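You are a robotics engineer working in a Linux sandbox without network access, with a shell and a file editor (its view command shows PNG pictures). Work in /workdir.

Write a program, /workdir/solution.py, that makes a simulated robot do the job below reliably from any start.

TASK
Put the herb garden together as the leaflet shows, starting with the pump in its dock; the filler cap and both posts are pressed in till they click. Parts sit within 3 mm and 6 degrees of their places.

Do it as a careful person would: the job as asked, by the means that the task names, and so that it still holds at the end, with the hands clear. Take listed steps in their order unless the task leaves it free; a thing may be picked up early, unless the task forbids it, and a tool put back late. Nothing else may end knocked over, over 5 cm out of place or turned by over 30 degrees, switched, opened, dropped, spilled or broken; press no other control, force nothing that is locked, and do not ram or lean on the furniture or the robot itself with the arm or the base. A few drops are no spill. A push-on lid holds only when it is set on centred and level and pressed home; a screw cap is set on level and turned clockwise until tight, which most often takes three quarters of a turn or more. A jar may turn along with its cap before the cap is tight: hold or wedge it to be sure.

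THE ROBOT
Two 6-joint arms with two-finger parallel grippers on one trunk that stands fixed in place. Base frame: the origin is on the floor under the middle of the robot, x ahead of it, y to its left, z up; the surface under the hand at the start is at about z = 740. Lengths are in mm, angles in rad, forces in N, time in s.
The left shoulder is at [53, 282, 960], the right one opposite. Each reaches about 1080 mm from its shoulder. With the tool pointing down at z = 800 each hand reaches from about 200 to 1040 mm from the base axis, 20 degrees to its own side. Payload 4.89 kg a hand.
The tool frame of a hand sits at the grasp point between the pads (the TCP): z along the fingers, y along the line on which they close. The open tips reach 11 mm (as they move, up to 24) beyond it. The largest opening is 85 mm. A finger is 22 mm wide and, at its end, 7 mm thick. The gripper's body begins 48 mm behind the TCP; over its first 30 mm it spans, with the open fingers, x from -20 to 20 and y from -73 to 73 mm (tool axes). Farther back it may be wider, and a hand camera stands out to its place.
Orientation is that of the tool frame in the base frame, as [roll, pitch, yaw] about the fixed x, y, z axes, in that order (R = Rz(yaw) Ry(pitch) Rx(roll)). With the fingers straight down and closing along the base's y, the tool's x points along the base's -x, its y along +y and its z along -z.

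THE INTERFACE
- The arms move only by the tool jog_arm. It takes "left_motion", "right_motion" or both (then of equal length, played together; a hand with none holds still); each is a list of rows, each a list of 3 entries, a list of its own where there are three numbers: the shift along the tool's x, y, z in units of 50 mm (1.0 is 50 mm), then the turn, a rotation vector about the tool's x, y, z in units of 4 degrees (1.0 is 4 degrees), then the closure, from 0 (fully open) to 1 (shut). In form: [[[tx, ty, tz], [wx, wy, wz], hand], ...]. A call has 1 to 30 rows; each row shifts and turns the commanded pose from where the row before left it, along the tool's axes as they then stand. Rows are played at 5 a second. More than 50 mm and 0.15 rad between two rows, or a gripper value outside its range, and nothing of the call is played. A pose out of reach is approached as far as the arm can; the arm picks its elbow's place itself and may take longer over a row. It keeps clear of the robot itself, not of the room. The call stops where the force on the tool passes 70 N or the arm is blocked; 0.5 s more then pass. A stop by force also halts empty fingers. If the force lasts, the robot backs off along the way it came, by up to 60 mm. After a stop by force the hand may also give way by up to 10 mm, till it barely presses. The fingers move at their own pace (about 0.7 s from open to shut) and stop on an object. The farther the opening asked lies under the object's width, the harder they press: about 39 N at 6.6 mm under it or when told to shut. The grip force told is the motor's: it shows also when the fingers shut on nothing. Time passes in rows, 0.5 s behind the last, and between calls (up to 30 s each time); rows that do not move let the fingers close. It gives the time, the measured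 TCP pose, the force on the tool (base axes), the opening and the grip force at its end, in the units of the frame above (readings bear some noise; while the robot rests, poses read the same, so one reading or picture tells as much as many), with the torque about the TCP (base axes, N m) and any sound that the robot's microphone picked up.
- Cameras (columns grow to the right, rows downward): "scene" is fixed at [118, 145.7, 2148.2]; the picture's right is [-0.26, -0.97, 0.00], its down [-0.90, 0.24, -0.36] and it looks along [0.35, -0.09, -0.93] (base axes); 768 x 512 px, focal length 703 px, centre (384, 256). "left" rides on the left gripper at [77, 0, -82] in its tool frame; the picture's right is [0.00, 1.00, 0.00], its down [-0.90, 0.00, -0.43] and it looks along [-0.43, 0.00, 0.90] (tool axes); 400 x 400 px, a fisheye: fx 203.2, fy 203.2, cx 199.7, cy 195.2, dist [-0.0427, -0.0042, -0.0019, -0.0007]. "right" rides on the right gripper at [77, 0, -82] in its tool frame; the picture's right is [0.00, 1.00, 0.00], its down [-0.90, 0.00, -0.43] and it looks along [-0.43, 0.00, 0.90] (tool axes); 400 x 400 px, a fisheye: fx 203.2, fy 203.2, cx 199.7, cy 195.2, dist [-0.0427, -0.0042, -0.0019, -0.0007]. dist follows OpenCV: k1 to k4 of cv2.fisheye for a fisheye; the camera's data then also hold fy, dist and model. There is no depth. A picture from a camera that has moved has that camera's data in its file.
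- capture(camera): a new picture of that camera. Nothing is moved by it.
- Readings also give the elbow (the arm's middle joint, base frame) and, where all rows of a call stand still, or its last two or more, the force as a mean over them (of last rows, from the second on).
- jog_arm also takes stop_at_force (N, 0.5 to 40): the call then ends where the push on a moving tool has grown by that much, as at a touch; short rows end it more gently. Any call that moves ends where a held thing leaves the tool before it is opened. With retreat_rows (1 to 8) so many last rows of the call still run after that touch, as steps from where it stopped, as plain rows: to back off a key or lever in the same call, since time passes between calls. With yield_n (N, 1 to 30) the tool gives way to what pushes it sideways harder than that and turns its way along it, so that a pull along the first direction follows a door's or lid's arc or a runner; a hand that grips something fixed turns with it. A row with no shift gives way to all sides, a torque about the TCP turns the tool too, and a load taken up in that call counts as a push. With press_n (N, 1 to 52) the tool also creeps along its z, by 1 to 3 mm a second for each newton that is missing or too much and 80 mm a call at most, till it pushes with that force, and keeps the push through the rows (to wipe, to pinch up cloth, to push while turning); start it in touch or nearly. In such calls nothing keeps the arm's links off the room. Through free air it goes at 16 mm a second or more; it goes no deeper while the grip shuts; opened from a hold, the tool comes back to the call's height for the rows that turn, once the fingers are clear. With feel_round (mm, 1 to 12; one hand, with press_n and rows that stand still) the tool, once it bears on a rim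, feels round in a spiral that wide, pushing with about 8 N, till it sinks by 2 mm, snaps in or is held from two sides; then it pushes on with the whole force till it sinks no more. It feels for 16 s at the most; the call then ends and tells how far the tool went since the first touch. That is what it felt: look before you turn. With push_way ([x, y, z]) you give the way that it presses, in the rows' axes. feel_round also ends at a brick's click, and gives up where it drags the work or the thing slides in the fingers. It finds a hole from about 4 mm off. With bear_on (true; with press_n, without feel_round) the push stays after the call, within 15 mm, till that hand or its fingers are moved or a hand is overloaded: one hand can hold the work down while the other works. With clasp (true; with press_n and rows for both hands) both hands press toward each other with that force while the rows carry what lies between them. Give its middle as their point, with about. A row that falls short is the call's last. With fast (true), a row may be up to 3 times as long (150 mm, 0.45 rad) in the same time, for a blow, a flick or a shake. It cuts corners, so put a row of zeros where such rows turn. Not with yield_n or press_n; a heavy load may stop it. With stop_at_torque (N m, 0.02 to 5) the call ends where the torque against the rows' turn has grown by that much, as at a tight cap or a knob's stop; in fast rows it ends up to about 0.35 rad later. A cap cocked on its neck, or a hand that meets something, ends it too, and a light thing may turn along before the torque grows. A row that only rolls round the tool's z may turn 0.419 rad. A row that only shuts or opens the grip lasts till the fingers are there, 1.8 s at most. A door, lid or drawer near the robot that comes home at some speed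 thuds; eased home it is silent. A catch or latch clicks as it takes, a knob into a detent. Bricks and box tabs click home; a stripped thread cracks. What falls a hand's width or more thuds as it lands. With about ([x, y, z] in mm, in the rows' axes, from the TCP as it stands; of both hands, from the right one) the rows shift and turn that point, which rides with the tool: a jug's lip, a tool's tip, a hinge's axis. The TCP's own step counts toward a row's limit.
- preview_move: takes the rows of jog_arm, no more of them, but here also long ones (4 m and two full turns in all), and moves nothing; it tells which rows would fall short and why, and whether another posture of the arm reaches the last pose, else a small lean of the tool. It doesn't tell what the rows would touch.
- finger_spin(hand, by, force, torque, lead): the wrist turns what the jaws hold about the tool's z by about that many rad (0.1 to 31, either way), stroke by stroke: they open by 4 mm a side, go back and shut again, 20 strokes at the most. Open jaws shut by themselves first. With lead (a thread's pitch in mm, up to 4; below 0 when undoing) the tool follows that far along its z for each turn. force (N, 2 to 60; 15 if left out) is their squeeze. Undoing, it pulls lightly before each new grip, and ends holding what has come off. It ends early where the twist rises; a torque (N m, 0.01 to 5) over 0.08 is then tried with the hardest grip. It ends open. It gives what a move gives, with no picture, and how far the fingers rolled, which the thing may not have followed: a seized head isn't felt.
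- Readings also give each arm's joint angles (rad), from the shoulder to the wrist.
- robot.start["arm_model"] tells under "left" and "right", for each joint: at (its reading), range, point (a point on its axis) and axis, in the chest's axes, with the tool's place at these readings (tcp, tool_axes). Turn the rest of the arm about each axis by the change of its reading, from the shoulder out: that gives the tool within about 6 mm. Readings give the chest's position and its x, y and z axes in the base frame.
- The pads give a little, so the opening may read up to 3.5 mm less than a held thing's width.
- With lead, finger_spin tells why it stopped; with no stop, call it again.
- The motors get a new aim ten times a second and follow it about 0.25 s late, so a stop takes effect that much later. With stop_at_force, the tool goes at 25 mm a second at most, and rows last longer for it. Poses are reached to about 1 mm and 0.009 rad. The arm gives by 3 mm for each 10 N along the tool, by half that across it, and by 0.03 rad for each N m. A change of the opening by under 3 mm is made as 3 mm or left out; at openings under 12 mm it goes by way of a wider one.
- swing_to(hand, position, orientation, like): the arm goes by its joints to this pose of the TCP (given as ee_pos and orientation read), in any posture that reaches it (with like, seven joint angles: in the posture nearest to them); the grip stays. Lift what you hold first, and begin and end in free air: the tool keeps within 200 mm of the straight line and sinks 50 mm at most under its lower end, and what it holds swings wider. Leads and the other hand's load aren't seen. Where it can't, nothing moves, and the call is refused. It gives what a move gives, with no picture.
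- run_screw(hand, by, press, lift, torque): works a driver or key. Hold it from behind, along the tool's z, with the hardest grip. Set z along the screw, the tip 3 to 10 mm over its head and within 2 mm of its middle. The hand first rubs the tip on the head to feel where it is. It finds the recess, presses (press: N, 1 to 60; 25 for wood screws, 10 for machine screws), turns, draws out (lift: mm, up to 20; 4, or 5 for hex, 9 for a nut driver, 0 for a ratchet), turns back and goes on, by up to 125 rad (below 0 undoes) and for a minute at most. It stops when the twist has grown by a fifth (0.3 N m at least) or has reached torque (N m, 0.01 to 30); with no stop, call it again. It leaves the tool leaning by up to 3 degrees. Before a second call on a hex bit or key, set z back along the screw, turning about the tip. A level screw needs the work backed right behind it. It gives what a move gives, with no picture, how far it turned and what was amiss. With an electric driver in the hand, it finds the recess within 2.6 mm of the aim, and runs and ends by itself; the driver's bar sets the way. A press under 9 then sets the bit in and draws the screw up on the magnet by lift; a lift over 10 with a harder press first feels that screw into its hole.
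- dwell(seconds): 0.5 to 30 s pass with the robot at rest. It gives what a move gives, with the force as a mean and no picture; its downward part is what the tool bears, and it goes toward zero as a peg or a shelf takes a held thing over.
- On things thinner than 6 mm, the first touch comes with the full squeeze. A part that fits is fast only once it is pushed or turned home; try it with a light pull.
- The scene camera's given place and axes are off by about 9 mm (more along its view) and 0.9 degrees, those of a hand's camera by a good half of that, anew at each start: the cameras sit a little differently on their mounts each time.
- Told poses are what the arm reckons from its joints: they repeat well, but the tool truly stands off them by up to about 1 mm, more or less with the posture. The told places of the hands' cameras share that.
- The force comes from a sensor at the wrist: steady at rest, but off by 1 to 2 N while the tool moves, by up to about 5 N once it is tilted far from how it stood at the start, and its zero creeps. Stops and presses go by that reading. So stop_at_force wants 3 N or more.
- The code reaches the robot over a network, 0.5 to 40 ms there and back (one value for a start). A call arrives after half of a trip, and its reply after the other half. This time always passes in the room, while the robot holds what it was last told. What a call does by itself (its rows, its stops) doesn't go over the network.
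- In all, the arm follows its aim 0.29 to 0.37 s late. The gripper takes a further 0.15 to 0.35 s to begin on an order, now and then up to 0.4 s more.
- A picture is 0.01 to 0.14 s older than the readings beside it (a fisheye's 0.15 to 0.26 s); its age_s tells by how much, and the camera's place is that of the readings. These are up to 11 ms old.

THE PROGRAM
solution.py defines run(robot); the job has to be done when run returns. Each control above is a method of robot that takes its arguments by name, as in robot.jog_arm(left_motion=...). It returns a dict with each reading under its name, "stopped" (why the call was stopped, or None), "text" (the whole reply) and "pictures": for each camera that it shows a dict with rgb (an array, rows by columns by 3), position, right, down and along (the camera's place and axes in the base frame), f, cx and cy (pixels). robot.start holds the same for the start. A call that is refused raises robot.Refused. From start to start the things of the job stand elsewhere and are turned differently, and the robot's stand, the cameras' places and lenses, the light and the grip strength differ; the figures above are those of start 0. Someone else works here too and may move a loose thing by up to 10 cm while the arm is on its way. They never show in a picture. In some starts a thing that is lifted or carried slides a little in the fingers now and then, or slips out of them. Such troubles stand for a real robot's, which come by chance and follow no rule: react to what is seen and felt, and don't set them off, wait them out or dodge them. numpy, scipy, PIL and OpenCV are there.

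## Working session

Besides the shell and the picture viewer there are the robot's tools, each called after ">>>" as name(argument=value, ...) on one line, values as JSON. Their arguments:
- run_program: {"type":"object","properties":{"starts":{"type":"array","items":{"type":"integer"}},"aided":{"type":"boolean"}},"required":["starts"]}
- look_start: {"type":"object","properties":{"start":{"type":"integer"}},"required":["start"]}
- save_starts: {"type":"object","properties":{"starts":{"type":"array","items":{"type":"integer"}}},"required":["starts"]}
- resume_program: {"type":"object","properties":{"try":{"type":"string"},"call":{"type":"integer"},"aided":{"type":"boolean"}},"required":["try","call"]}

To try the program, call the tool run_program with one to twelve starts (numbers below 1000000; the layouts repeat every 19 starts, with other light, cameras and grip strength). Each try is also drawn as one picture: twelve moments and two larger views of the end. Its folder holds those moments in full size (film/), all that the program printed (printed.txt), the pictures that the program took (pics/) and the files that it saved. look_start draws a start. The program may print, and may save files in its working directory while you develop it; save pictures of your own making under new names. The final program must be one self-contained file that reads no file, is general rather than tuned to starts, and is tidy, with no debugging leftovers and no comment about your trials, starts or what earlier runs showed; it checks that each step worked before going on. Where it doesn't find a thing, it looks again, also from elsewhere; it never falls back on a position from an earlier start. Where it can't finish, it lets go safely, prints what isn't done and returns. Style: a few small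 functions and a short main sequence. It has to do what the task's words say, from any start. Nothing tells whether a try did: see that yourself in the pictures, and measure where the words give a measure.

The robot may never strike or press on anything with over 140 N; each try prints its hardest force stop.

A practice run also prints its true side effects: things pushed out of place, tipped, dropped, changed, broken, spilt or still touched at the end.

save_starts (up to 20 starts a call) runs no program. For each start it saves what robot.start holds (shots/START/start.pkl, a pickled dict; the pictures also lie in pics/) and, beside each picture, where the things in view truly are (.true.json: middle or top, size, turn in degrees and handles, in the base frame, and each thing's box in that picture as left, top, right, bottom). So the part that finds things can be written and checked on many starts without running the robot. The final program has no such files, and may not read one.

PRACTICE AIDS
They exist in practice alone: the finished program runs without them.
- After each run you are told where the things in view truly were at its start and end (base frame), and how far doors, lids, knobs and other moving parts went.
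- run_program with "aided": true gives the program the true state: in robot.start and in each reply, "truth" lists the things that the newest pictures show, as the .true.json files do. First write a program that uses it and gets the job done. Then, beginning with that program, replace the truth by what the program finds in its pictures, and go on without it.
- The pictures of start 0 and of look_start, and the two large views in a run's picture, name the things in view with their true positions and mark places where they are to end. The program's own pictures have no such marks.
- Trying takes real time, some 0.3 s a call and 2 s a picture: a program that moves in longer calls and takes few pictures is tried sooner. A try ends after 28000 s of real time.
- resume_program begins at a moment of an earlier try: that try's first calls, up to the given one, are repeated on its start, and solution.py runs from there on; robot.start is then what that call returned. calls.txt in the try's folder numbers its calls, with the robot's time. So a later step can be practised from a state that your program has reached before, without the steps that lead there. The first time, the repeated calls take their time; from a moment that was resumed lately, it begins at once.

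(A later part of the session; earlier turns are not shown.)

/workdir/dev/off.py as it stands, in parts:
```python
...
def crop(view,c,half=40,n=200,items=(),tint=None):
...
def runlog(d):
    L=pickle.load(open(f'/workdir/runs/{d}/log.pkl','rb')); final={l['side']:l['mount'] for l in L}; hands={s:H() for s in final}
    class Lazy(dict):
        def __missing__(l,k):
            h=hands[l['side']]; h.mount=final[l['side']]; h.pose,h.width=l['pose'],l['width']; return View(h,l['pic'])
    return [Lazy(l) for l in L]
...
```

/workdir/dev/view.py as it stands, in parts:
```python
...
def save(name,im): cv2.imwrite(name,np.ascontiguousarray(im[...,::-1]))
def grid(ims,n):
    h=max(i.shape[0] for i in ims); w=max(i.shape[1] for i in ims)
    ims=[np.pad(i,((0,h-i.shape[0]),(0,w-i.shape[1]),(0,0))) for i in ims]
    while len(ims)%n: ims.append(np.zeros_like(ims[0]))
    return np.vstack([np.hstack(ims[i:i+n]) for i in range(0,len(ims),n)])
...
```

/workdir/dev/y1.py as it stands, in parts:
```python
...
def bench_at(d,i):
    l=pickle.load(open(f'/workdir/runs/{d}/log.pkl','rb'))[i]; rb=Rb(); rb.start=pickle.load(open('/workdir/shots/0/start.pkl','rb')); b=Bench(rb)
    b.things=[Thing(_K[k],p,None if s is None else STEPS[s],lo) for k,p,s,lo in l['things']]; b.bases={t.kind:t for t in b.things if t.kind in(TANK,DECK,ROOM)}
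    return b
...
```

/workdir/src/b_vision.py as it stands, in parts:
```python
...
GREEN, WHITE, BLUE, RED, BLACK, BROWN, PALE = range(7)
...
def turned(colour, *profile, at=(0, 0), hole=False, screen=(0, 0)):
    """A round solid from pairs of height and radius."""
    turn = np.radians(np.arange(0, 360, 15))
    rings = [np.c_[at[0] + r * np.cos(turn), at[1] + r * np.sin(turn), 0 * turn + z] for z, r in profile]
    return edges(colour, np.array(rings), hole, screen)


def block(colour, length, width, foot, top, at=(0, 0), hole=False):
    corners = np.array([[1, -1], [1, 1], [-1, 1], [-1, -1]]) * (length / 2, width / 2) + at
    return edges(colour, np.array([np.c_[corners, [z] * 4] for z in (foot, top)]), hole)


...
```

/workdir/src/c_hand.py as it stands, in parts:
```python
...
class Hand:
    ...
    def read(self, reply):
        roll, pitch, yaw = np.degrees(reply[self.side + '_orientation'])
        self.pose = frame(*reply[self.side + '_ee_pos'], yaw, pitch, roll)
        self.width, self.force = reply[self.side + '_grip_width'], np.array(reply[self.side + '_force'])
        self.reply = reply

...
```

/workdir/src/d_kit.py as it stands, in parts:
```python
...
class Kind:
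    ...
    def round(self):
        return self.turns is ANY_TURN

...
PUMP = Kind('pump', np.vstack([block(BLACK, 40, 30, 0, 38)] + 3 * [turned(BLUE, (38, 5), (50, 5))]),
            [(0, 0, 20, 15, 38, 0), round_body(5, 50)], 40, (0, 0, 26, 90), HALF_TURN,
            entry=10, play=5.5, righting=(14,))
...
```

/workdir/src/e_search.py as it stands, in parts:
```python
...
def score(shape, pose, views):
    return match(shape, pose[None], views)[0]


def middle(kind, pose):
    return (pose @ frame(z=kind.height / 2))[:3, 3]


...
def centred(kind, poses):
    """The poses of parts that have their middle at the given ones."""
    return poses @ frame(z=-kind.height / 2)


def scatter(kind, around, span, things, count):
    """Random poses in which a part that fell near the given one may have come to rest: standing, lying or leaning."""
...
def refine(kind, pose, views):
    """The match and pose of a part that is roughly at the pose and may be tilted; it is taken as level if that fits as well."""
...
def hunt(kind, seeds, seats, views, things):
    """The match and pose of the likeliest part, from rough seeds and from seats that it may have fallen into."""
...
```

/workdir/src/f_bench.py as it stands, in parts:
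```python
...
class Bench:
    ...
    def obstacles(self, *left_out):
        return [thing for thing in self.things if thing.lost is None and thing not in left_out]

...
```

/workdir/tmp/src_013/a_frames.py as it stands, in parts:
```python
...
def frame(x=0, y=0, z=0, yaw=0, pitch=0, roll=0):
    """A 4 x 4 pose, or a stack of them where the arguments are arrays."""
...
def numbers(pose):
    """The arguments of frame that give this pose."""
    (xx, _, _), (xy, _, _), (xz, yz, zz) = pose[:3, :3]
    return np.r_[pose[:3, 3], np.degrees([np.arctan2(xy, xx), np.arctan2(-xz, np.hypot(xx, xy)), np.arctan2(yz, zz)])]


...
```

```bash
cd /workdir && cat dev/y2.py; grep -n "thud" -B14 -A12 runs/015_start1/trace.txt | cut -c1-260 | head -60; OMP_NUM_THREADS=1 python dev/y2.py 015_start1:0 015_start1:1
```

```text
exec(open('/workdir/dev/off.py').read())
# y2.py RUN:n ... : the close views of the n-th FIND of a run, with the found pose drawn in
import re
ims=[]
for a in sys.argv[1:]:
    d,n=a.split(':'); L=runlog(d); pics=[]; k=0
    for l in open(f'/workdir/runs/{d}/trace.txt'):
        m=re.search(r' pic (\d+)',l)
        if m: pics.append(int(m[1]))
        if l.startswith('FIND'):
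            if k==int(n): break
            k+=1
    name=l[5:l.index(' [')]; kind=KINDS[name]; c=np.array(l.split('[')[1].split(']')[0].split(),float); j=pics[-1]
    nxt=L[j+1]['things'] if j+1<len(L) else []
    pose=min((p for kk,p,_,_ in nxt if kk==name),key=lambda p:norm(middle(kind,p)-c))
    for i in pics[-6:]:
        v=L[i]['view']; im=crop(v,c,max(45,kind.height*.65,kind.size*1.2),190,[(kind.shape,pose)]); cv2.putText(im,f"{i} {score(kind.shape,pose,[v]):.2f}",(2,12),0,.4,(255,255,0),1); ims.append(im)
save('/tmp/a.png',grid(ims,6))
78-  #49 t166 l relay/put/grip n1 [697.6 -13.6 789.4   0.2  -0.1  -0. ] lag[ 0. -0.  0.] w50.4 F[0.2 0.1 0.3]   
79-  #50 t167 l relay/put/move n4 [697.6 -13.8 837.8   0.2  -0.1  -0. ] lag[ 0.  -0.2 -0.1] w50.4 F[ 0.2 -0.1 -0.5]   
80-  #51 t172 l look_at/travel/move n23 [ 372.3  401.1 1080.3   -0.3    0.2   -0.4] lag[2.3 1.1 0.3] w50.4 F[ 0.1 -0.3 -0.4]   
81-  #52 t178 r look_at/travel/move n25 [854.5 -49.  839.8  89.8 -10.1   0. ] lag[-1.   0.9 -1. ] w85.3 F[-0.5 -0.1  0.6]   
82-  #53 pic 19
83-LOCATE pump mate [ 856.1 -139.9  740.    -0.6] moved [-0.8 -0.3  0.  -0.3  0.   0. ] m0.82 
84-  #54 t182 r look_at/travel/move n15 [785.8 -11.  855.   -0.1  -9.8   0.2] lag[-1.5  0.5  0.2] w85.3 F[-0.3 -0.2  0.4]   
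85-  #55 pic 20
86-LOCATE pump part [696.7 -13.1 740.  -90.5] moved [-0.5  0.3  0.  -0.5 -0.   0. ] m1.00 true-est [ 1.3 -0.9  0. ] tilt 0 yaw 0.5
87-  #56 t184 r take/travel/move n7 [696.  -12.1 823.1  -0.5   0.1  -0. ] lag[-0.7  1.   0.3] w50.4 F[-0.1  0.   0.3]   
88-  #57 t187 r bring/take/creep n11 [695.9 -12.6 789.   -0.5   0.1  -0. ] lag[-0.8  0.5  0.6] w49.9 F[-0.3 -0.4  0.4]   
89-  #58 t188 r bring/take/grip n1 [695.9 -12.6 789.1  -0.5   0.1  -0. ] lag[-0.6  0.4  0.5] w40.0 F[-0.1 -0.2  0.8]   
90-  #59 t191 r bring/take/move n8 [695.6 -12.6 929.7  -0.5   0.1  -0. ] lag[-0.7  0.3 -0.3] w40.0 F[-0.2  0.1 -1. ] HELD [696.4 -12.6 880.6] true-est [ 1.6 -0.4  0.4] tilt 0 yaw -0.5  
91-TAKE pump right pitch -0 plan r39
92:  #60 t195 r put/travel/move n20 [ 856.1 -140.9  842.6   89.3    0.2    0.1] lag[ 0.  -0.1 21.5] w20.0 F[-0.8 -0.1  1. ] HELD [ 856.  -140.2  793.5] true-est [ 14.9  -0.9 -43.5] tilt 68 yaw 3.7 STOP stopped in row 18 (right hand): the held thing left the to
93-TROUBLE install the pump slipped out of the fingers
94-Looking again, as the pump slipped out of the fingers.
95-  #61 t196 r run/let_go/grip n1 [ 856.1 -140.9  842.6   89.3    0.2    0.1] lag[0. 0. 0.] w30.4 F[-0.3  0.   0.2]   
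96-  #62 t198 r run/let_go/move n4 [ 856.3 -141.1  901.8   89.3    0.2    0.1] lag[ 0.2 -0.2 -0.8] w30.4 F[0.  0.3 0. ]   
97-  #63 t202 r look_at/travel/move n20 [ 369.7 -399.8 1079.9   -0.    -0.    -0. ] lag[-0.3  0.2 -0.1] w30.4 F[-0.2  0.3  0.1]   
98-  #64 t207 l look_at/travel/move n21 [846.5 143.2 904.5  90.   10.3   0.3] lag[ 0.2 -1.5  0.5] w85.3 F[-0.2 -0.2  0.1]   
99-  #65 pic 21
100-  #66 t211 l look_at/travel/move n18 [795.7 -17.  909.7   0.  -10.   -0.1] lag[-0.7 -0.8  0.3] w85.3 F[0.  0.7 0. ]   
101-  #67 pic 22
102-  #68 t217 l look_at/travel/move n25 [840.7   0.3 916.2 119.8  10.   -0. ] lag[-0.5 -0.1  0.6] w85.3 F[-0.3  0.  -0.1]   
103-  #69 pic 23
104-INSPECT [845.5 -13.2 740.  -89.9] lost ['pump']
```

View /tmp/a.png

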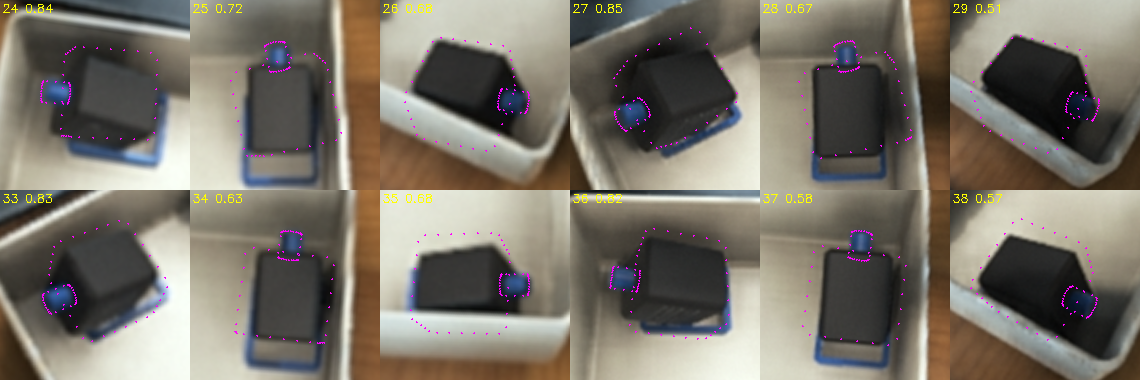

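```bash
cd /workdir; for d in runs/01[2-5]_*; do echo "$d takes $(grep -c '^TAKE' $d/trace.txt) slips: $(grep 'TROUBLE.*slipped' $d/trace.txt | awk '{print $4}' | tr '\n' ' ')"; done; grep -h "^FIND" runs/014_start{0,9,5}/trace.txt | cut -c1-120; cat dev/x2.py; cat tmp/x2.txt | cut -c1-200 | head -40
```

```text
runs/012_start0 takes 0 slips: 
runs/012_start3 takes 0 slips: 
runs/012_start4 takes 0 slips: 
runs/012_start9 takes 0 slips: 
runs/013_start0 takes 22 slips: 
runs/013_start2 takes 21 slips: 
runs/013_start3 takes 21 slips: 
runs/013_start5 takes 14 slips: dome 
runs/014_start0 takes 21 slips: pump basket basket pellet pellet 
runs/014_start12 takes 18 slips: 
runs/014_start2 takes 12 slips: 
runs/014_start5 takes 3 slips: deck 
runs/014_start7 takes 12 slips: 
runs/014_start9 takes 20 slips: pump 
runs/015_start1 takes 2 slips: pump 
runs/015_start12 takes 21 slips: 
runs/015_start2 takes 21 slips: 
runs/015_start5 takes 21 slips: 
runs/015_start6 takes 21 slips: 
runs/015_start7 takes 19 slips: 
FIND pump [561.3 413.2 768.5] tilt 0 m0.80 true-est [ 0.7 -0.2  0.5] tilt 0 yaw 36.9
FIND pump [561.6 412.8 768.8] tilt 0 m0.79 true-est [0.4 0.2 0.2] tilt 0 yaw 0.1
FIND basket [ 629.8 -297.1  767.4] tilt 0 m0.94 true-est [0.2 0.1 0.6] tilt 0
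FIND basket [ 612.6 -234.4  760.1] tilt 80 m0.47 true-est [-0.6  0.4  1.9] tilt 77
FIND basket [ 753.5 -271.1  766.7] tilt 0 m0.98 true-est [0.5 0.1 1.3] tilt 0
FIND pellet [ 605.2 -309.4  760. ] tilt 103 m0.84 true-est [-1.2 -0.6  1. ] tilt 99
FIND pellet [596.6  52.9 752.2] tilt 91 m0.91 true-est [-0.6  1.1 -0.2] tilt 84
FIND pellet [ 840.7 -371.6  771.7] tilt 0 m0.98 true-est [ 0.3  0.6 -0.7] tilt 0
FIND post [769.5 424.7 825.4] tilt 0 m0.56 -
FIND pump [ 677.9 -132.4  765.2] tilt 0 m1.01 true-est [ 0.1  0.4 -0.2] tilt 0 yaw 1.1
FIND deck [852.7 188.6 760. ] tilt 0 m0.91 true-est [ 0.3  0.4 -0. ] tilt 0 yaw -0.3
src=open('/workdir/dev/t9.py').read(); exec(src[:src.index("if __name__")])
rng=np.random.default_rng(1)
for i in map(int,sys.argv[1:]):
  for si,tilts in ((0,(90,90)),(2,(75,180)),(6,(85,180)),(10,(90,180)),(14,(116,180)),(15,(84,)),(16,(90,))):
    for tilt in tilts:
        b=world(i); out=[]; fake(b,out); t0=time.time(); step=STEPS[si]; kind=step.kind
        for s in STEPS[:si]:
            c=[t for t in b.things if t.kind is s.kind and not t.step]
            if c: c[0].pose=b.seat(s); c[0].step=s
        c=[t for t in b.things if t.kind is kind and not t.step]
        if not c: continue
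        t=c[0]; side=1 if t.pose[1,3]>b.bases[TANK].pose[1,3] else -1
        for _ in range(200):
            toward=rng.choice(kind.turns if kind.round else [0,90])
            p=resting(kind,centred(kind,b.bases[ROOM].pose@frame(-side*rng.uniform(190,400),rng.uniform(-150,80),740,rng.uniform(0,360),tilt)@frame(yaw=toward))[None],b.obstacles(t))[0]
            if middle(kind,p)[2]<775 and clearances([o for o in b.obstacles(t) if o.kind.name not in('tray',ROOM.name)],carry(p,kind.shape[:,:3])).min()>12: break
        t.pose=p
        try: b.install(step)
        except Trouble as e: out.append(f'!!{e}')
        print(i,kind.name,tilt,middle(kind,p).round(),''.join(out),round(time.time()-t0),flush=True)
0 pump 90 [674. 234. 791.] l70/46l-10/33 6
0 pump 90 [761. 339. 780.] l-50!!the left hand has no free way 4
0 basket 75 [ 787. -359.  762.] r-70/40 1
0 basket 180 [ 599. -237.  768.] r-60/31r-40/32 38
0 pellet 85 [ 784. -288.  756.] r70/45l-0/26 80
0 pellet 180 [ 626. -281.  768.] r-50/40l60/39l-0/26 116
0 dome 90 [ 714. -339.  767.] r90/22l70/39 69
0 dome 180 [ 722. -257.  762.] r20/36r-30/40 71
0 filler cap 116 [735. 294. 757.] l70/19r-30/32 57
0 filler cap 180 [736. 285. 756.] l40/32l-30/33 50
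0 float stick 84 [602. 188. 754.] l-60/31 2
0 post 90 [606. 230. 759.] (21°125)l-40/33 5
2 pump 90 [973. 268. 771.] !!no hand can bring the pump to its seat 4
2 pump 90 [769. 268. 772.] l60/52r-10/35 6
2 basket 75 [ 767. -259.  769.] (30°125)r-60/38 4
2 basket 180 [ 750. -273.  769.] r20/31(31°125)l-40/33 46
2 pellet 85 [ 824. -282.  756.] r70/44r-30/36 55
2 pellet 180 [ 772. -342.  768.] r40/40r-50/40l-30/35 114
2 dome 90 [ 769. -404.  767.] r50/47 1
2 dome 180 [ 807. -430.  762.] r20/38l-50/41 44
2 filler cap 116 [781. 181. 758.] l-70/20r-30/33 57
2 filler cap 180 [766. 129. 764.] l-60/32r-30/33 54
2 float stick 84 [771. 240. 754.] l-50/29 2
2 post 90 [947. 151. 759.] l-70/35(51°205)l-70/44 74
12 pump 90 [758.  78. 771.] !!no hand can bring the pump to its seat 9
12 pump 90 [695. 180. 776.] !!no hand can bring the pump to its seat 7
12 basket 75 [ 869. -394.  762.] r60/34 3
12 basket 180 [ 853. -477.  768.] !!no hand can bring the basket to its seat 6
12 pellet 85 [ 846. -461.  764.] r90/27r60/38r-10/30 71
12 pellet 180 [ 822. -473.  768.] r20/50r-50/40r-10/30 75
12 dome 90 [ 914. -406.  766.] r-90/22r-30/39 46
12 dome 180 [ 881. -376.  762.] r20/36r-30/39 39
12 filler cap 116 [904. 129. 758.] l80/23r-30/33 29
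12 filler cap 180 [819. 110. 756.] l-50/34r-30/32 44
12 float stick 84 [709. 224. 754.] l-70/30 2
12 post 90 [743.  98. 752.] (41°205)l-70/45 6
```

```bash
cd /workdir && cat dev/t9.py dev/off.py dev/y1.py
```

```text
exec(open('/workdir/dev/off.py').read())
import json
TK=pickle.load(open('/workdir/dev/tanks.pkl','rb'))
class Rb: pass
def world(i):
    rb=Rb(); rb.start=pickle.load(open(f'/workdir/shots/{i}/start.pkl','rb')); b=Bench(rb)
    th={}
    for c in ('scene','left','right'):
        for t in json.load(open(f'/workdir/shots/{i}/pics/000_{c}.true.json'))['things']: th[(t['name'],tuple(t['centre']))]=t
    K={'water pump':PUMP,'grow deck':DECK,'grow basket':BASKET,'peat pellet':PELLET,'sprout dome':DOME,'float stick':FLOAT,'light bar':BAR}
    things=[Thing(K[t['name']],frame(*t['centre'][:2],t['foot_top_z'][0],t['yaw'])) for t in th.values() if t['name'] in K]
    deck=[t for t in things if t.kind is DECK][0]
    things+=[Thing(CAP,deck.pose@frame(-58,172)),Thing(POST,deck.pose@frame(75,172)),Thing(POST,deck.pose@frame(135,172))]
    if not any(t.kind is FLOAT for t in things): things.append(Thing(FLOAT,deck.pose@frame(10,172)))
    tp=frame(round((TK[i][0]+5-5)/50)*50-5,round((TK[i][1]+13.5)/50)*50-13.5,740,-90); tank=Thing(TANK,tp); room=Thing(ROOM,raised(tp,-740))
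    things+=[tank,room,Thing(TRAYS['left'],deck.pose@frame(0,65,-4)),Thing(TRAYS['right'],frame(tp[0,3]-35,tp[1,3]-327,740))]
    b.things=things; b.bases={TANK:tank,DECK:deck,ROOM:room}
    for h in b.hands: h.aim=h.pose=h.rest
    return b
def fake(b,out):
    def play(s,poses,**k):
        s.aim=s.pose=poses[-1]; s.span=0; s.width=s.opening or getattr(b,'_w',0); s.clicked=True; s.reply['stopped']=None; return None
    Hand.play=play; Hand.look=lambda s:None
    def creep(s,t,step,force):
        s.aim=s.pose=raised(t,7) if force==9 else raised(t,7.5) if step==1 else t; s.clicked=True; return force!=5 or step==1
    Hand.creep=creep
    def locate(hand,kind,shape,pose,tool):
        b._w=kind.width
        size, points = abs(shape[:, :2]).max(), carry(pose, shape[:, :3]); spot=np.r_[points.mean(0)[:2], points[:, 2].max()]
        b.look_at(hand, spot, max(125, 1.3 * size), like=tool); d=(hand.pose@hand.mount)[:3,3]-spot
        ob=angle(unit(d),UP)
        if ob>12 or norm(d)>max(125,1.3*size)+50: out.append(f'({ob:.0f}°{norm(d):.0f})')
        return pose
    b.locate=locate; b.calibrate=lambda *a:None
    def find(t): t.lost=None
    b.find=find
    take=b.take
    def _take(h,t,g):
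        out.append(f'{h.side[0]}{numbers(g@DOWN)[4]:.0f}'); b._t=t; b._g=g; b._p=t.pose; take(h,t,g)
    b.take=_take; put=b.put
    def _put(h,goal,*a):
        t=h.held; o=b.obstacles(t); c=work_risk(h,(b._p@b._g)[None],Thing(t.kind,b._p),o)[0]+release(h,t.kind,h.hold,goal,o)[0]; out.append(f'/{c:.0f}'); return put(h,goal,*a)
    b.put=_put
if __name__=='__main__':
  for i in (map(int,sys.argv[1:]) if sys.argv[1:] else range(19)):
    b=world(i); out=[]; fake(b,out); t0=time.time(); tp=b.bases[TANK].pose
    for step in STEPS:
        if not any(t.kind is step.kind and not t.step for t in b.things): out.append(' -'); continue
        out.append(f' {step.kind.name[:2]}:')
        try: b.install(step)
        except Trouble as e:
            out.append(f'!!{e}')
            for h in b.hands: h.held=None; h.aim=h.pose=h.rest
            for t in b.things: t.lost=None
    print(f'{i} {tp[0,3]:.0f},{tp[1,3]:.0f}:',''.join(out),round(time.time()-t0),flush=True)
import glob,pickle,time,sys
sys.path.insert(0,'/workdir/dev')
for f in sorted(glob.glob('/workdir/src/[a-f]_*.py')): exec(compile(open(f).read(),f,'exec'))
from view import save,grid,up
np.set_printoptions(precision=2,suppress=True,linewidth=200)
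class H: pass
def load(f):
    L=pickle.load(open(f,'rb')); hands={}
    for l in L:
        h=hands.setdefault(l['side'],H())
        if not hasattr(h,'mount'): h.mount=h.first=l['mount']
        h.pose,h.width=l['pose'],l['width']; l['view']=View(h,l['pic'])
    T={}
    for l in L:
        for t in l['truth'] or []: T[(t['name'],tuple(t['centre']))]=t
    return L,hands,list(T.values())
V=lambda L,*n,side=None:[l['view'] for l in L if l['name'] in n and side in (None,l['side'])]
def draw(view,items,k=2,mask=False):
    im=view.lens['rgb'].copy()
    if mask: im[np.isnan(view.tints[0])]+=np.array([60,0,0],np.uint8)
    im=up(im,k).copy()
    for shape,pose in items:
        _,P,_,_=view.outline(shape,pose[None])
        for u in view.pixels(carry(inv(view.camera())@pose,P)): cv2.circle(im,tuple(np.round(((u+.5)*k-.5)*16).astype(int).tolist()),10,(255,0,255),-1,shift=4)
    return im[::-1,::-1]
def crop(view,c,half=40,n=200,items=(),tint=None):
    cam=view.camera(); d=unit(np.array(c)-cam[:3,3]); r=unit(np.cross(d,UP)+1e-6); dn=np.cross(d,r)
    a=(np.arange(n)-n/2+.5)*2*half/n
    P=np.array(c)+a[None,:,None]*r+a[:,None,None]*dn
    m=view.pixels(carry(inv(cam),P)).astype(np.float32)
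    src=view.lens['rgb'] if tint is None else np.repeat(np.clip(np.nan_to_num(view.tints[tint[0]]*tint[1]+tint[2]),0,255).astype(np.uint8)[...,None],3,2)
    im=cv2.remap(src,m[...,0],m[...,1],cv2.INTER_CUBIC)
    D=norm(np.array(c)-cam[:3,3])
    for shape,pose in items:
        Q=carry(pose,view.outline(shape,pose[None])[1])-cam[:3,3]; Q=Q*(D/(Q@d))[:,None]
        for u in np.c_[Q@r,Q@dn]*n/2/half+n/2-.5: cv2.circle(im,tuple(np.round(u*16).astype(int).tolist()),8,(255,0,255),-1,shift=4)
    return im
def loadcal(f):
    cal=pickle.load(open('/workdir/dev/cal.pkl','rb')); L,hands,T=load(f)
    for s,h in hands.items(): h.mount=cal[f,s]
    for l in L: h=hands[l['side']]; h.pose,h.width=l['pose'],l['width']; l['view']=View(h,l['pic'])
    return L,hands,T
def dims(build,x0,cases,reaches=(3,2,1.5,1.5),posefree=(0,1,3)):
    """fit shape dimensions over cases [(pose,views)]; build(x) must keep the point count"""
    x=np.array(x0,float); poses=[c[0] for c in cases]
    for reach in reaches:
        sh=build(x); J=[]
        for i in range(len(x)):
            y=x.copy(); y[i]+=1e-3; J.append((build(y)[:,:3]-sh[:,:3])/1e-3)
        J=np.stack(J,-1); rows=[]; rhs=[]; n=len(x); m=len(posefree)
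        for ci,(_,vs) in enumerate(cases):
            for v in vs:
                P,F,A=trace(sh,poses[ci],v,reach)
                if not len(P): continue
                k=np.argmin(norm(P[:,None]-sh[None,:,:3],axis=2),1)
                r=lambda Q,p=poses[ci]:((v.pixels(carry(inv(v.camera())@p,Q))-F)*A).sum(1)
                r0=r(P); M=np.zeros((len(P),n+m*len(cases)+1)); M[:,-1]=1
                for i in range(n): M[:,i]=(r(P+J[k,:,i]*.01)-r0)/.01
                for j,a in enumerate(posefree): M[:,n+ci*m+j]=(r(P,poses[ci]@frame(*np.eye(6)[a]*.01))-r0)/.01
                rows.append(M); rhs.append(r0)
        M=np.vstack(rows); r0=np.concatenate(rhs); d=np.zeros(M.shape[1])
        for it in range(10):
            w=1/(1+((r0+M@d)/.35)**2); d=-np.linalg.solve(M.T@(M*w[:,None])+np.diag([.05]*(len(d)-1)+[1e9]),M.T@(w*r0))
        x+=d[:n]
        for ci in range(len(cases)):
            s=np.zeros(6); s[list(posefree)]=d[n+ci*m:n+ci*m+m]; poses[ci]=poses[ci]@frame(*s)
    print('dims',x.round(2),'median',np.median(abs(r0+M@d)).round(2),len(r0)); return x,poses
def fixcount(build,x0):
    """freeze sample counts by linearising"""
    x0=np.array(x0,float); s0=build(x0); J=[(build(x0+np.eye(len(x0))[i]*1e-5)-s0)/1e-5 for i in range(len(x0))]
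    return lambda x:s0+sum(j*d for j,d in zip(J,x-x0))
def runlog(d):
    L=pickle.load(open(f'/workdir/runs/{d}/log.pkl','rb')); final={l['side']:l['mount'] for l in L}; hands={s:H() for s in final}
    class Lazy(dict):
        def __missing__(l,k):
            h=hands[l['side']]; h.mount=final[l['side']]; h.pose,h.width=l['pose'],l['width']; return View(h,l['pic'])
    return [Lazy(l) for l in L]
KINDS={k.name:k for k in (TANK,PUMP,DECK,BASKET,PELLET,DOME,CAP,FLOAT,POST,BAR)}
NM={'pump':'water pump','light bar':'light bar','filler cap':'filler cap','float stick':'float stick','pellet':'peat pellet','basket':'grow basket','dome':'sprout dome','deck':'grow deck'}
def truth_of(l,name,p):
    c=[t for t in l['truth'] or [] if t['name']==NM.get(name)]
    if not c: return None
    t=min(c,key=lambda t:norm(np.array(t['centre'])[:2]-p[:2,3])); return t if norm(np.array(t['centre'])[:2]-p[:2,3])<15 else None
def confirms(runs,name,mode):
    for d in runs:
        L=runlog(d)
        for i,l in enumerate(L):
            if 'confirm' not in l: continue
            n,part,p0,p=l['confirm']; m='mate' if not part else 'loose' if ('take' in l['name']) else 'seated'
            if n==name and m==mode: yield d,i,l,p0,p
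def bias(d,names,mode):
    E=[np.array(t['centre'][:2])-p[:2,3] for n in names for _,i,l,p0,p in confirms([d],n,mode) for t in [truth_of(l,n,p)] if t]
    return np.median(E,0)
exec(open('/workdir/dev/off.py').read())
_K={k.name:k for k in (TANK,ROOM,PUMP,DECK,BASKET,PELLET,DOME,CAP,FLOAT,POST,BAR)}; _K.update(TRAYS)
class Rb: pass
def bench_at(d,i):
    l=pickle.load(open(f'/workdir/runs/{d}/log.pkl','rb'))[i]; rb=Rb(); rb.start=pickle.load(open('/workdir/shots/0/start.pkl','rb')); b=Bench(rb)
    b.things=[Thing(_K[k],p,None if s is None else STEPS[s],lo) for k,p,s,lo in l['things']]; b.bases={t.kind:t for t in b.things if t.kind in(TANK,DECK,ROOM)}
    return b
if __name__=='__main__':
    b=bench_at('014_start5',31); h=b.left; h.aim=frame(849.4,162.4,900.4,-173.6,29.9)@DOWN; h.opening=h.width=85
    print(h.posture(h.aim[None])[1:],risk(h,h.aim[None],85,b.obstacles(),10))
    for up_ in(0,1):
        e=frame(*numbers(h.aim@DOWN)[:4])@DOWN if up_ else h.aim
        p=np.array(h.path([frame(-90,20,160)@e,h.rest],15)); print(h.posture(p)[1][:14].round(),h.posture(p)[3][:14].round(),risk(h,p,85,b.obstacles(),10)[:14].round())
```

```bash
cd /workdir && cat > dev/z1.py <<'Q'
exec(open('/workdir/dev/y1.py').read().split("if __name__")[0])
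d='015_start1'; L=runlog(d); b=bench_at(d,27)
print([t for t in L[27]['truth'] if 'pump' in t['name']])
true=centred(PUMP,frame(870,-141,774,3.7,68))
ims=[]
for ids in ((24,25,26),(27,28,29),(36,37,38)):
    vs=[L[i]['view'] for i in ids]
    v,p=refine(PUMP,true,vs); print(ids,'true',score(PUMP.shape,true,vs),'refined',v,middle(PUMP,p),numbers(p)[3:])
    for k in range(3):
        t=time.time(); v,q=hunt(PUMP,scatter(PUMP,true,30,b.obstacles(),20000),[],vs,b.obstacles()); print('  hunt',round(v,2),middle(PUMP,q),numbers(q)[3:],round(time.time()-t))
    if ids[0]==27:
        ims+=[crop(v,middle(PUMP,p),45,250,[(PUMP.shape,p)]) for v in vs]+[crop(v,middle(PUMP,p),45,250,[],(BLACK,1.5,750)) for v in vs]
save('/tmp/a.png',grid(ims,3))
Q
OMP_NUM_THREADS=1 python dev/z1.py
```

```text
[{'name': 'water pump', 'centre': [870.0, -141.0, 774.0], 'size': [40.0, 30.0, 50.0], 'yaw': 0.0, 'tilt': 68, 'foot_top_z': [746.0, 802.0]}]
(24, 25, 26) true 0.7689786439412675 refined 0.7898059726659208 [ 867.87 -140.8   775.21] [36.06 75.14 34.33]Traceback (most recent call last):
  File "/workdir/dev/z1.py", line 10, in <module>
    t=time.time(); v,q=hunt(PUMP,scatter(PUMP,true,30,b.obstacles(),20000),[],vs,b.obstacles()); print('  hunt',round(v,2),middle(PUMP,q),numbers(q)[3:],round(time.time()-t))
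                                                                                                                           ~~~~~~^^^^^^^^
  File "/workdir/src/e_search.py", line 17, in middle
    return (pose @ frame(z=kind.height / 2))[:3, 3]
            ~~~~~^~~~~~~~~~~~~~~~~~~~~~~~~~
ValueError: matmul: Input operand 0 does not have enough dimensions (has 0, gufunc core with signature (n?,k),(k,m?)->(n?,m?) requires 1)
```

View /tmp/a.png

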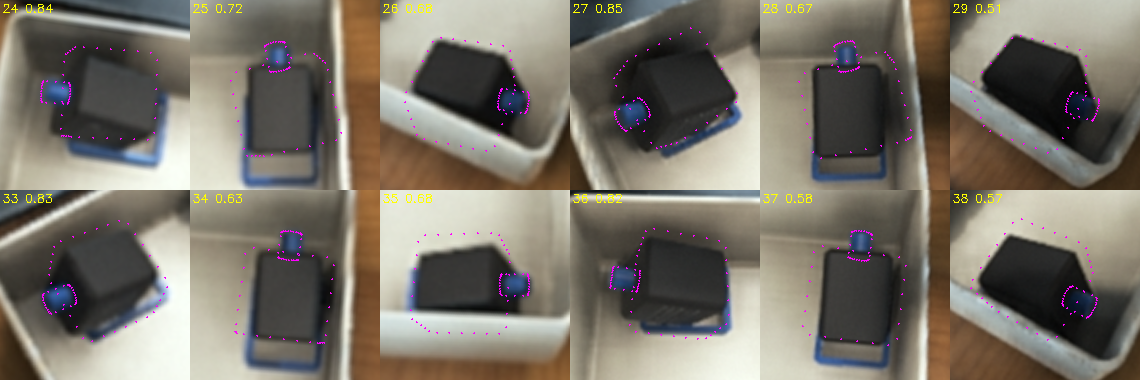

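```bash
cd /workdir && cat > dev/z1.py <<'Q'
exec(open('/workdir/dev/y1.py').read().split("if __name__")[0])
d='015_start1'; L=runlog(d); b=bench_at(d,24)
true=centred(PUMP,frame(870,-141,774,3.7,68))
ims=[]; box=block(BLACK,40,30,0,38); noz=turned(BLUE,(38,5),(50,5)); print(len(box),len(noz))
for nb,nn in((1,3),(1,1),(2,1)):
  PUMP.shape=np.vstack([box]*nb+[noz]*nn); print(nb,nn)
  for ids in ((24,25,26),(27,28,29),(36,37,38)):
    vs=[L[i]['view'] for i in ids]
    v,p=refine(PUMP,true,vs); print(ids,'true',round(score(PUMP.shape,true,vs),2),'refined',round(v,2),middle(PUMP,p),p[:3,0],p[:3,2])
    for k in range(2):
        t=time.time(); v,q=hunt(PUMP,scatter(PUMP,true,20,b.obstacles(),20000),[],vs,b.obstacles()); print('  hunt',round(v,2),middle(PUMP,q),q[:3,0],q[:3,2],round(time.time()-t))
    if ids[0]==27 and nb==2:
        ims+=[crop(v,middle(PUMP,p),45,250,[(PUMP.shape,p)]) for v in vs]+[crop(v,middle(PUMP,p),45,250,[],(BLACK,1.5,750)) for v in vs]
save('/tmp/a.png',grid(ims,3))
Q
OMP_NUM_THREADS=1 python dev/z1.py
```

```text
68 120
1 3
(24, 25, 26) true 0.77 refined 0.79 [ 867.87 -140.8   775.21] [ 0.21  0.15 -0.97] [0.98 0.01 0.21]
  hunt 0.79 [ 867.89 -140.48  775.22] [ 0.21  0.14 -0.97] [ 0.98 -0.    0.21] 7
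  hunt 0.78 [ 869.02 -140.01  773.87] [ 0.44  0.12 -0.89] [ 0.9  -0.03  0.44] 7
(27, 28, 29) true 0.73 refined 0.76 [ 869.88 -140.02  773.73] [ 0.47  0.   -0.88] [0.88 0.   0.47]
  hunt 0.65 [ 870.35 -139.94  774.43] [-0.45  0.    0.89] [ 0.89 -0.    0.45] 7
  hunt 0.69 [ 869.67 -138.88  774.05] [-0.43 -0.36  0.83] [ 0.9  -0.05  0.44] 8
(36, 37, 38) true 0.79 refined 0.78 [ 870.75 -139.1   773.89] [ 0.39  0.17 -0.9 ] [ 0.92 -0.05  0.39]
  hunt 0.64 [ 870.76 -139.23  773.65] [-0.4  -0.17  0.9 ] [ 0.92 -0.04  0.39] 8
  hunt 0.71 [ 870.63 -139.48  773.91] [ 0.37  0.07 -0.93] [ 0.93 -0.03  0.37] 8
1 1
(24, 25, 26) true 0.7 refined 0.77 [ 867.61 -140.38  775.72] [ 0.2   0.12 -0.97] [ 0.98 -0.01  0.2 ]
  hunt 0.72 [ 867.65 -140.38  775.7 ] [-0.2  -0.12  0.97] [ 0.98 -0.01  0.2 ] 5
  hunt 0.74 [ 867.61 -140.09  775.69] [ 0.21  0.15 -0.97] [ 0.98 -0.02  0.21] 5
(27, 28, 29) true 0.74 refined 0.7 [ 871.07 -140.01  775.44] [ 0.42  0.01 -0.91] [0.91 0.   0.42]
  hunt 0.63 [ 868.84 -142.3   786.27] [-0.34  0.32 -0.88] [ 0.94  0.12 -0.32] 6
  hunt 0.71 [ 868.43 -141.91  782.79] [-0.27  0.26 -0.93] [ 0.96  0.1  -0.26] 6
(36, 37, 38) true 0.81 refined 0.8 [ 871.29 -139.2   772.86] [ 0.41  0.16 -0.9 ] [ 0.91 -0.05  0.41]
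  hunt 0.65 [ 870.95 -139.07  773.21] [ 0.39  0.14 -0.91] [ 0.92 -0.06  0.38] 6
  hunt 0.69 [ 869.39 -141.26  784.37] [ 0.26 -0.23  0.94] [ 0.97  0.08 -0.25] 6
2 1
(24, 25, 26) true 0.66 refined 0.74 [ 867.21 -140.27  776.38] [ 0.23  0.1  -0.97] [ 0.97 -0.01  0.23]
  hunt 0.68 [ 868.81 -142.72  786.08] [-0.36  0.26 -0.9 ] [ 0.93  0.1  -0.35] 8
  hunt 0.74 [ 867.2  -141.23  781.04] [ 0.06  0.24 -0.97] [1.   0.04 0.07] 8
(27, 28, 29) true 0.75 refined 0.73 [ 871.51 -140.63  775.49] [ 0.45  0.   -0.89] [ 0.89 -0.01  0.45]
  hunt 0.63 [ 868.42 -142.96  773.8 ] [-0.05  0.99  0.12] [0.98 0.03 0.18] 8
  hunt 0.72 [ 868.59 -141.86  782.21] [ 0.28 -0.25  0.93] [ 0.96  0.09 -0.26] 8
(36, 37, 38) true 0.83 refined 0.84 [ 870.84 -139.8   772.89] [ 0.41  0.11 -0.9 ] [ 0.91 -0.02  0.41]
  hunt 0.65 [ 870.94 -138.57  770.84] [ 0.37  0.16 -0.91] [ 0.93 -0.02  0.38] 8
  hunt 0.69 [ 867.77 -141.66  779.67] [ 0.05 -0.3   0.95] [ 1.    0.07 -0.03] 8
```

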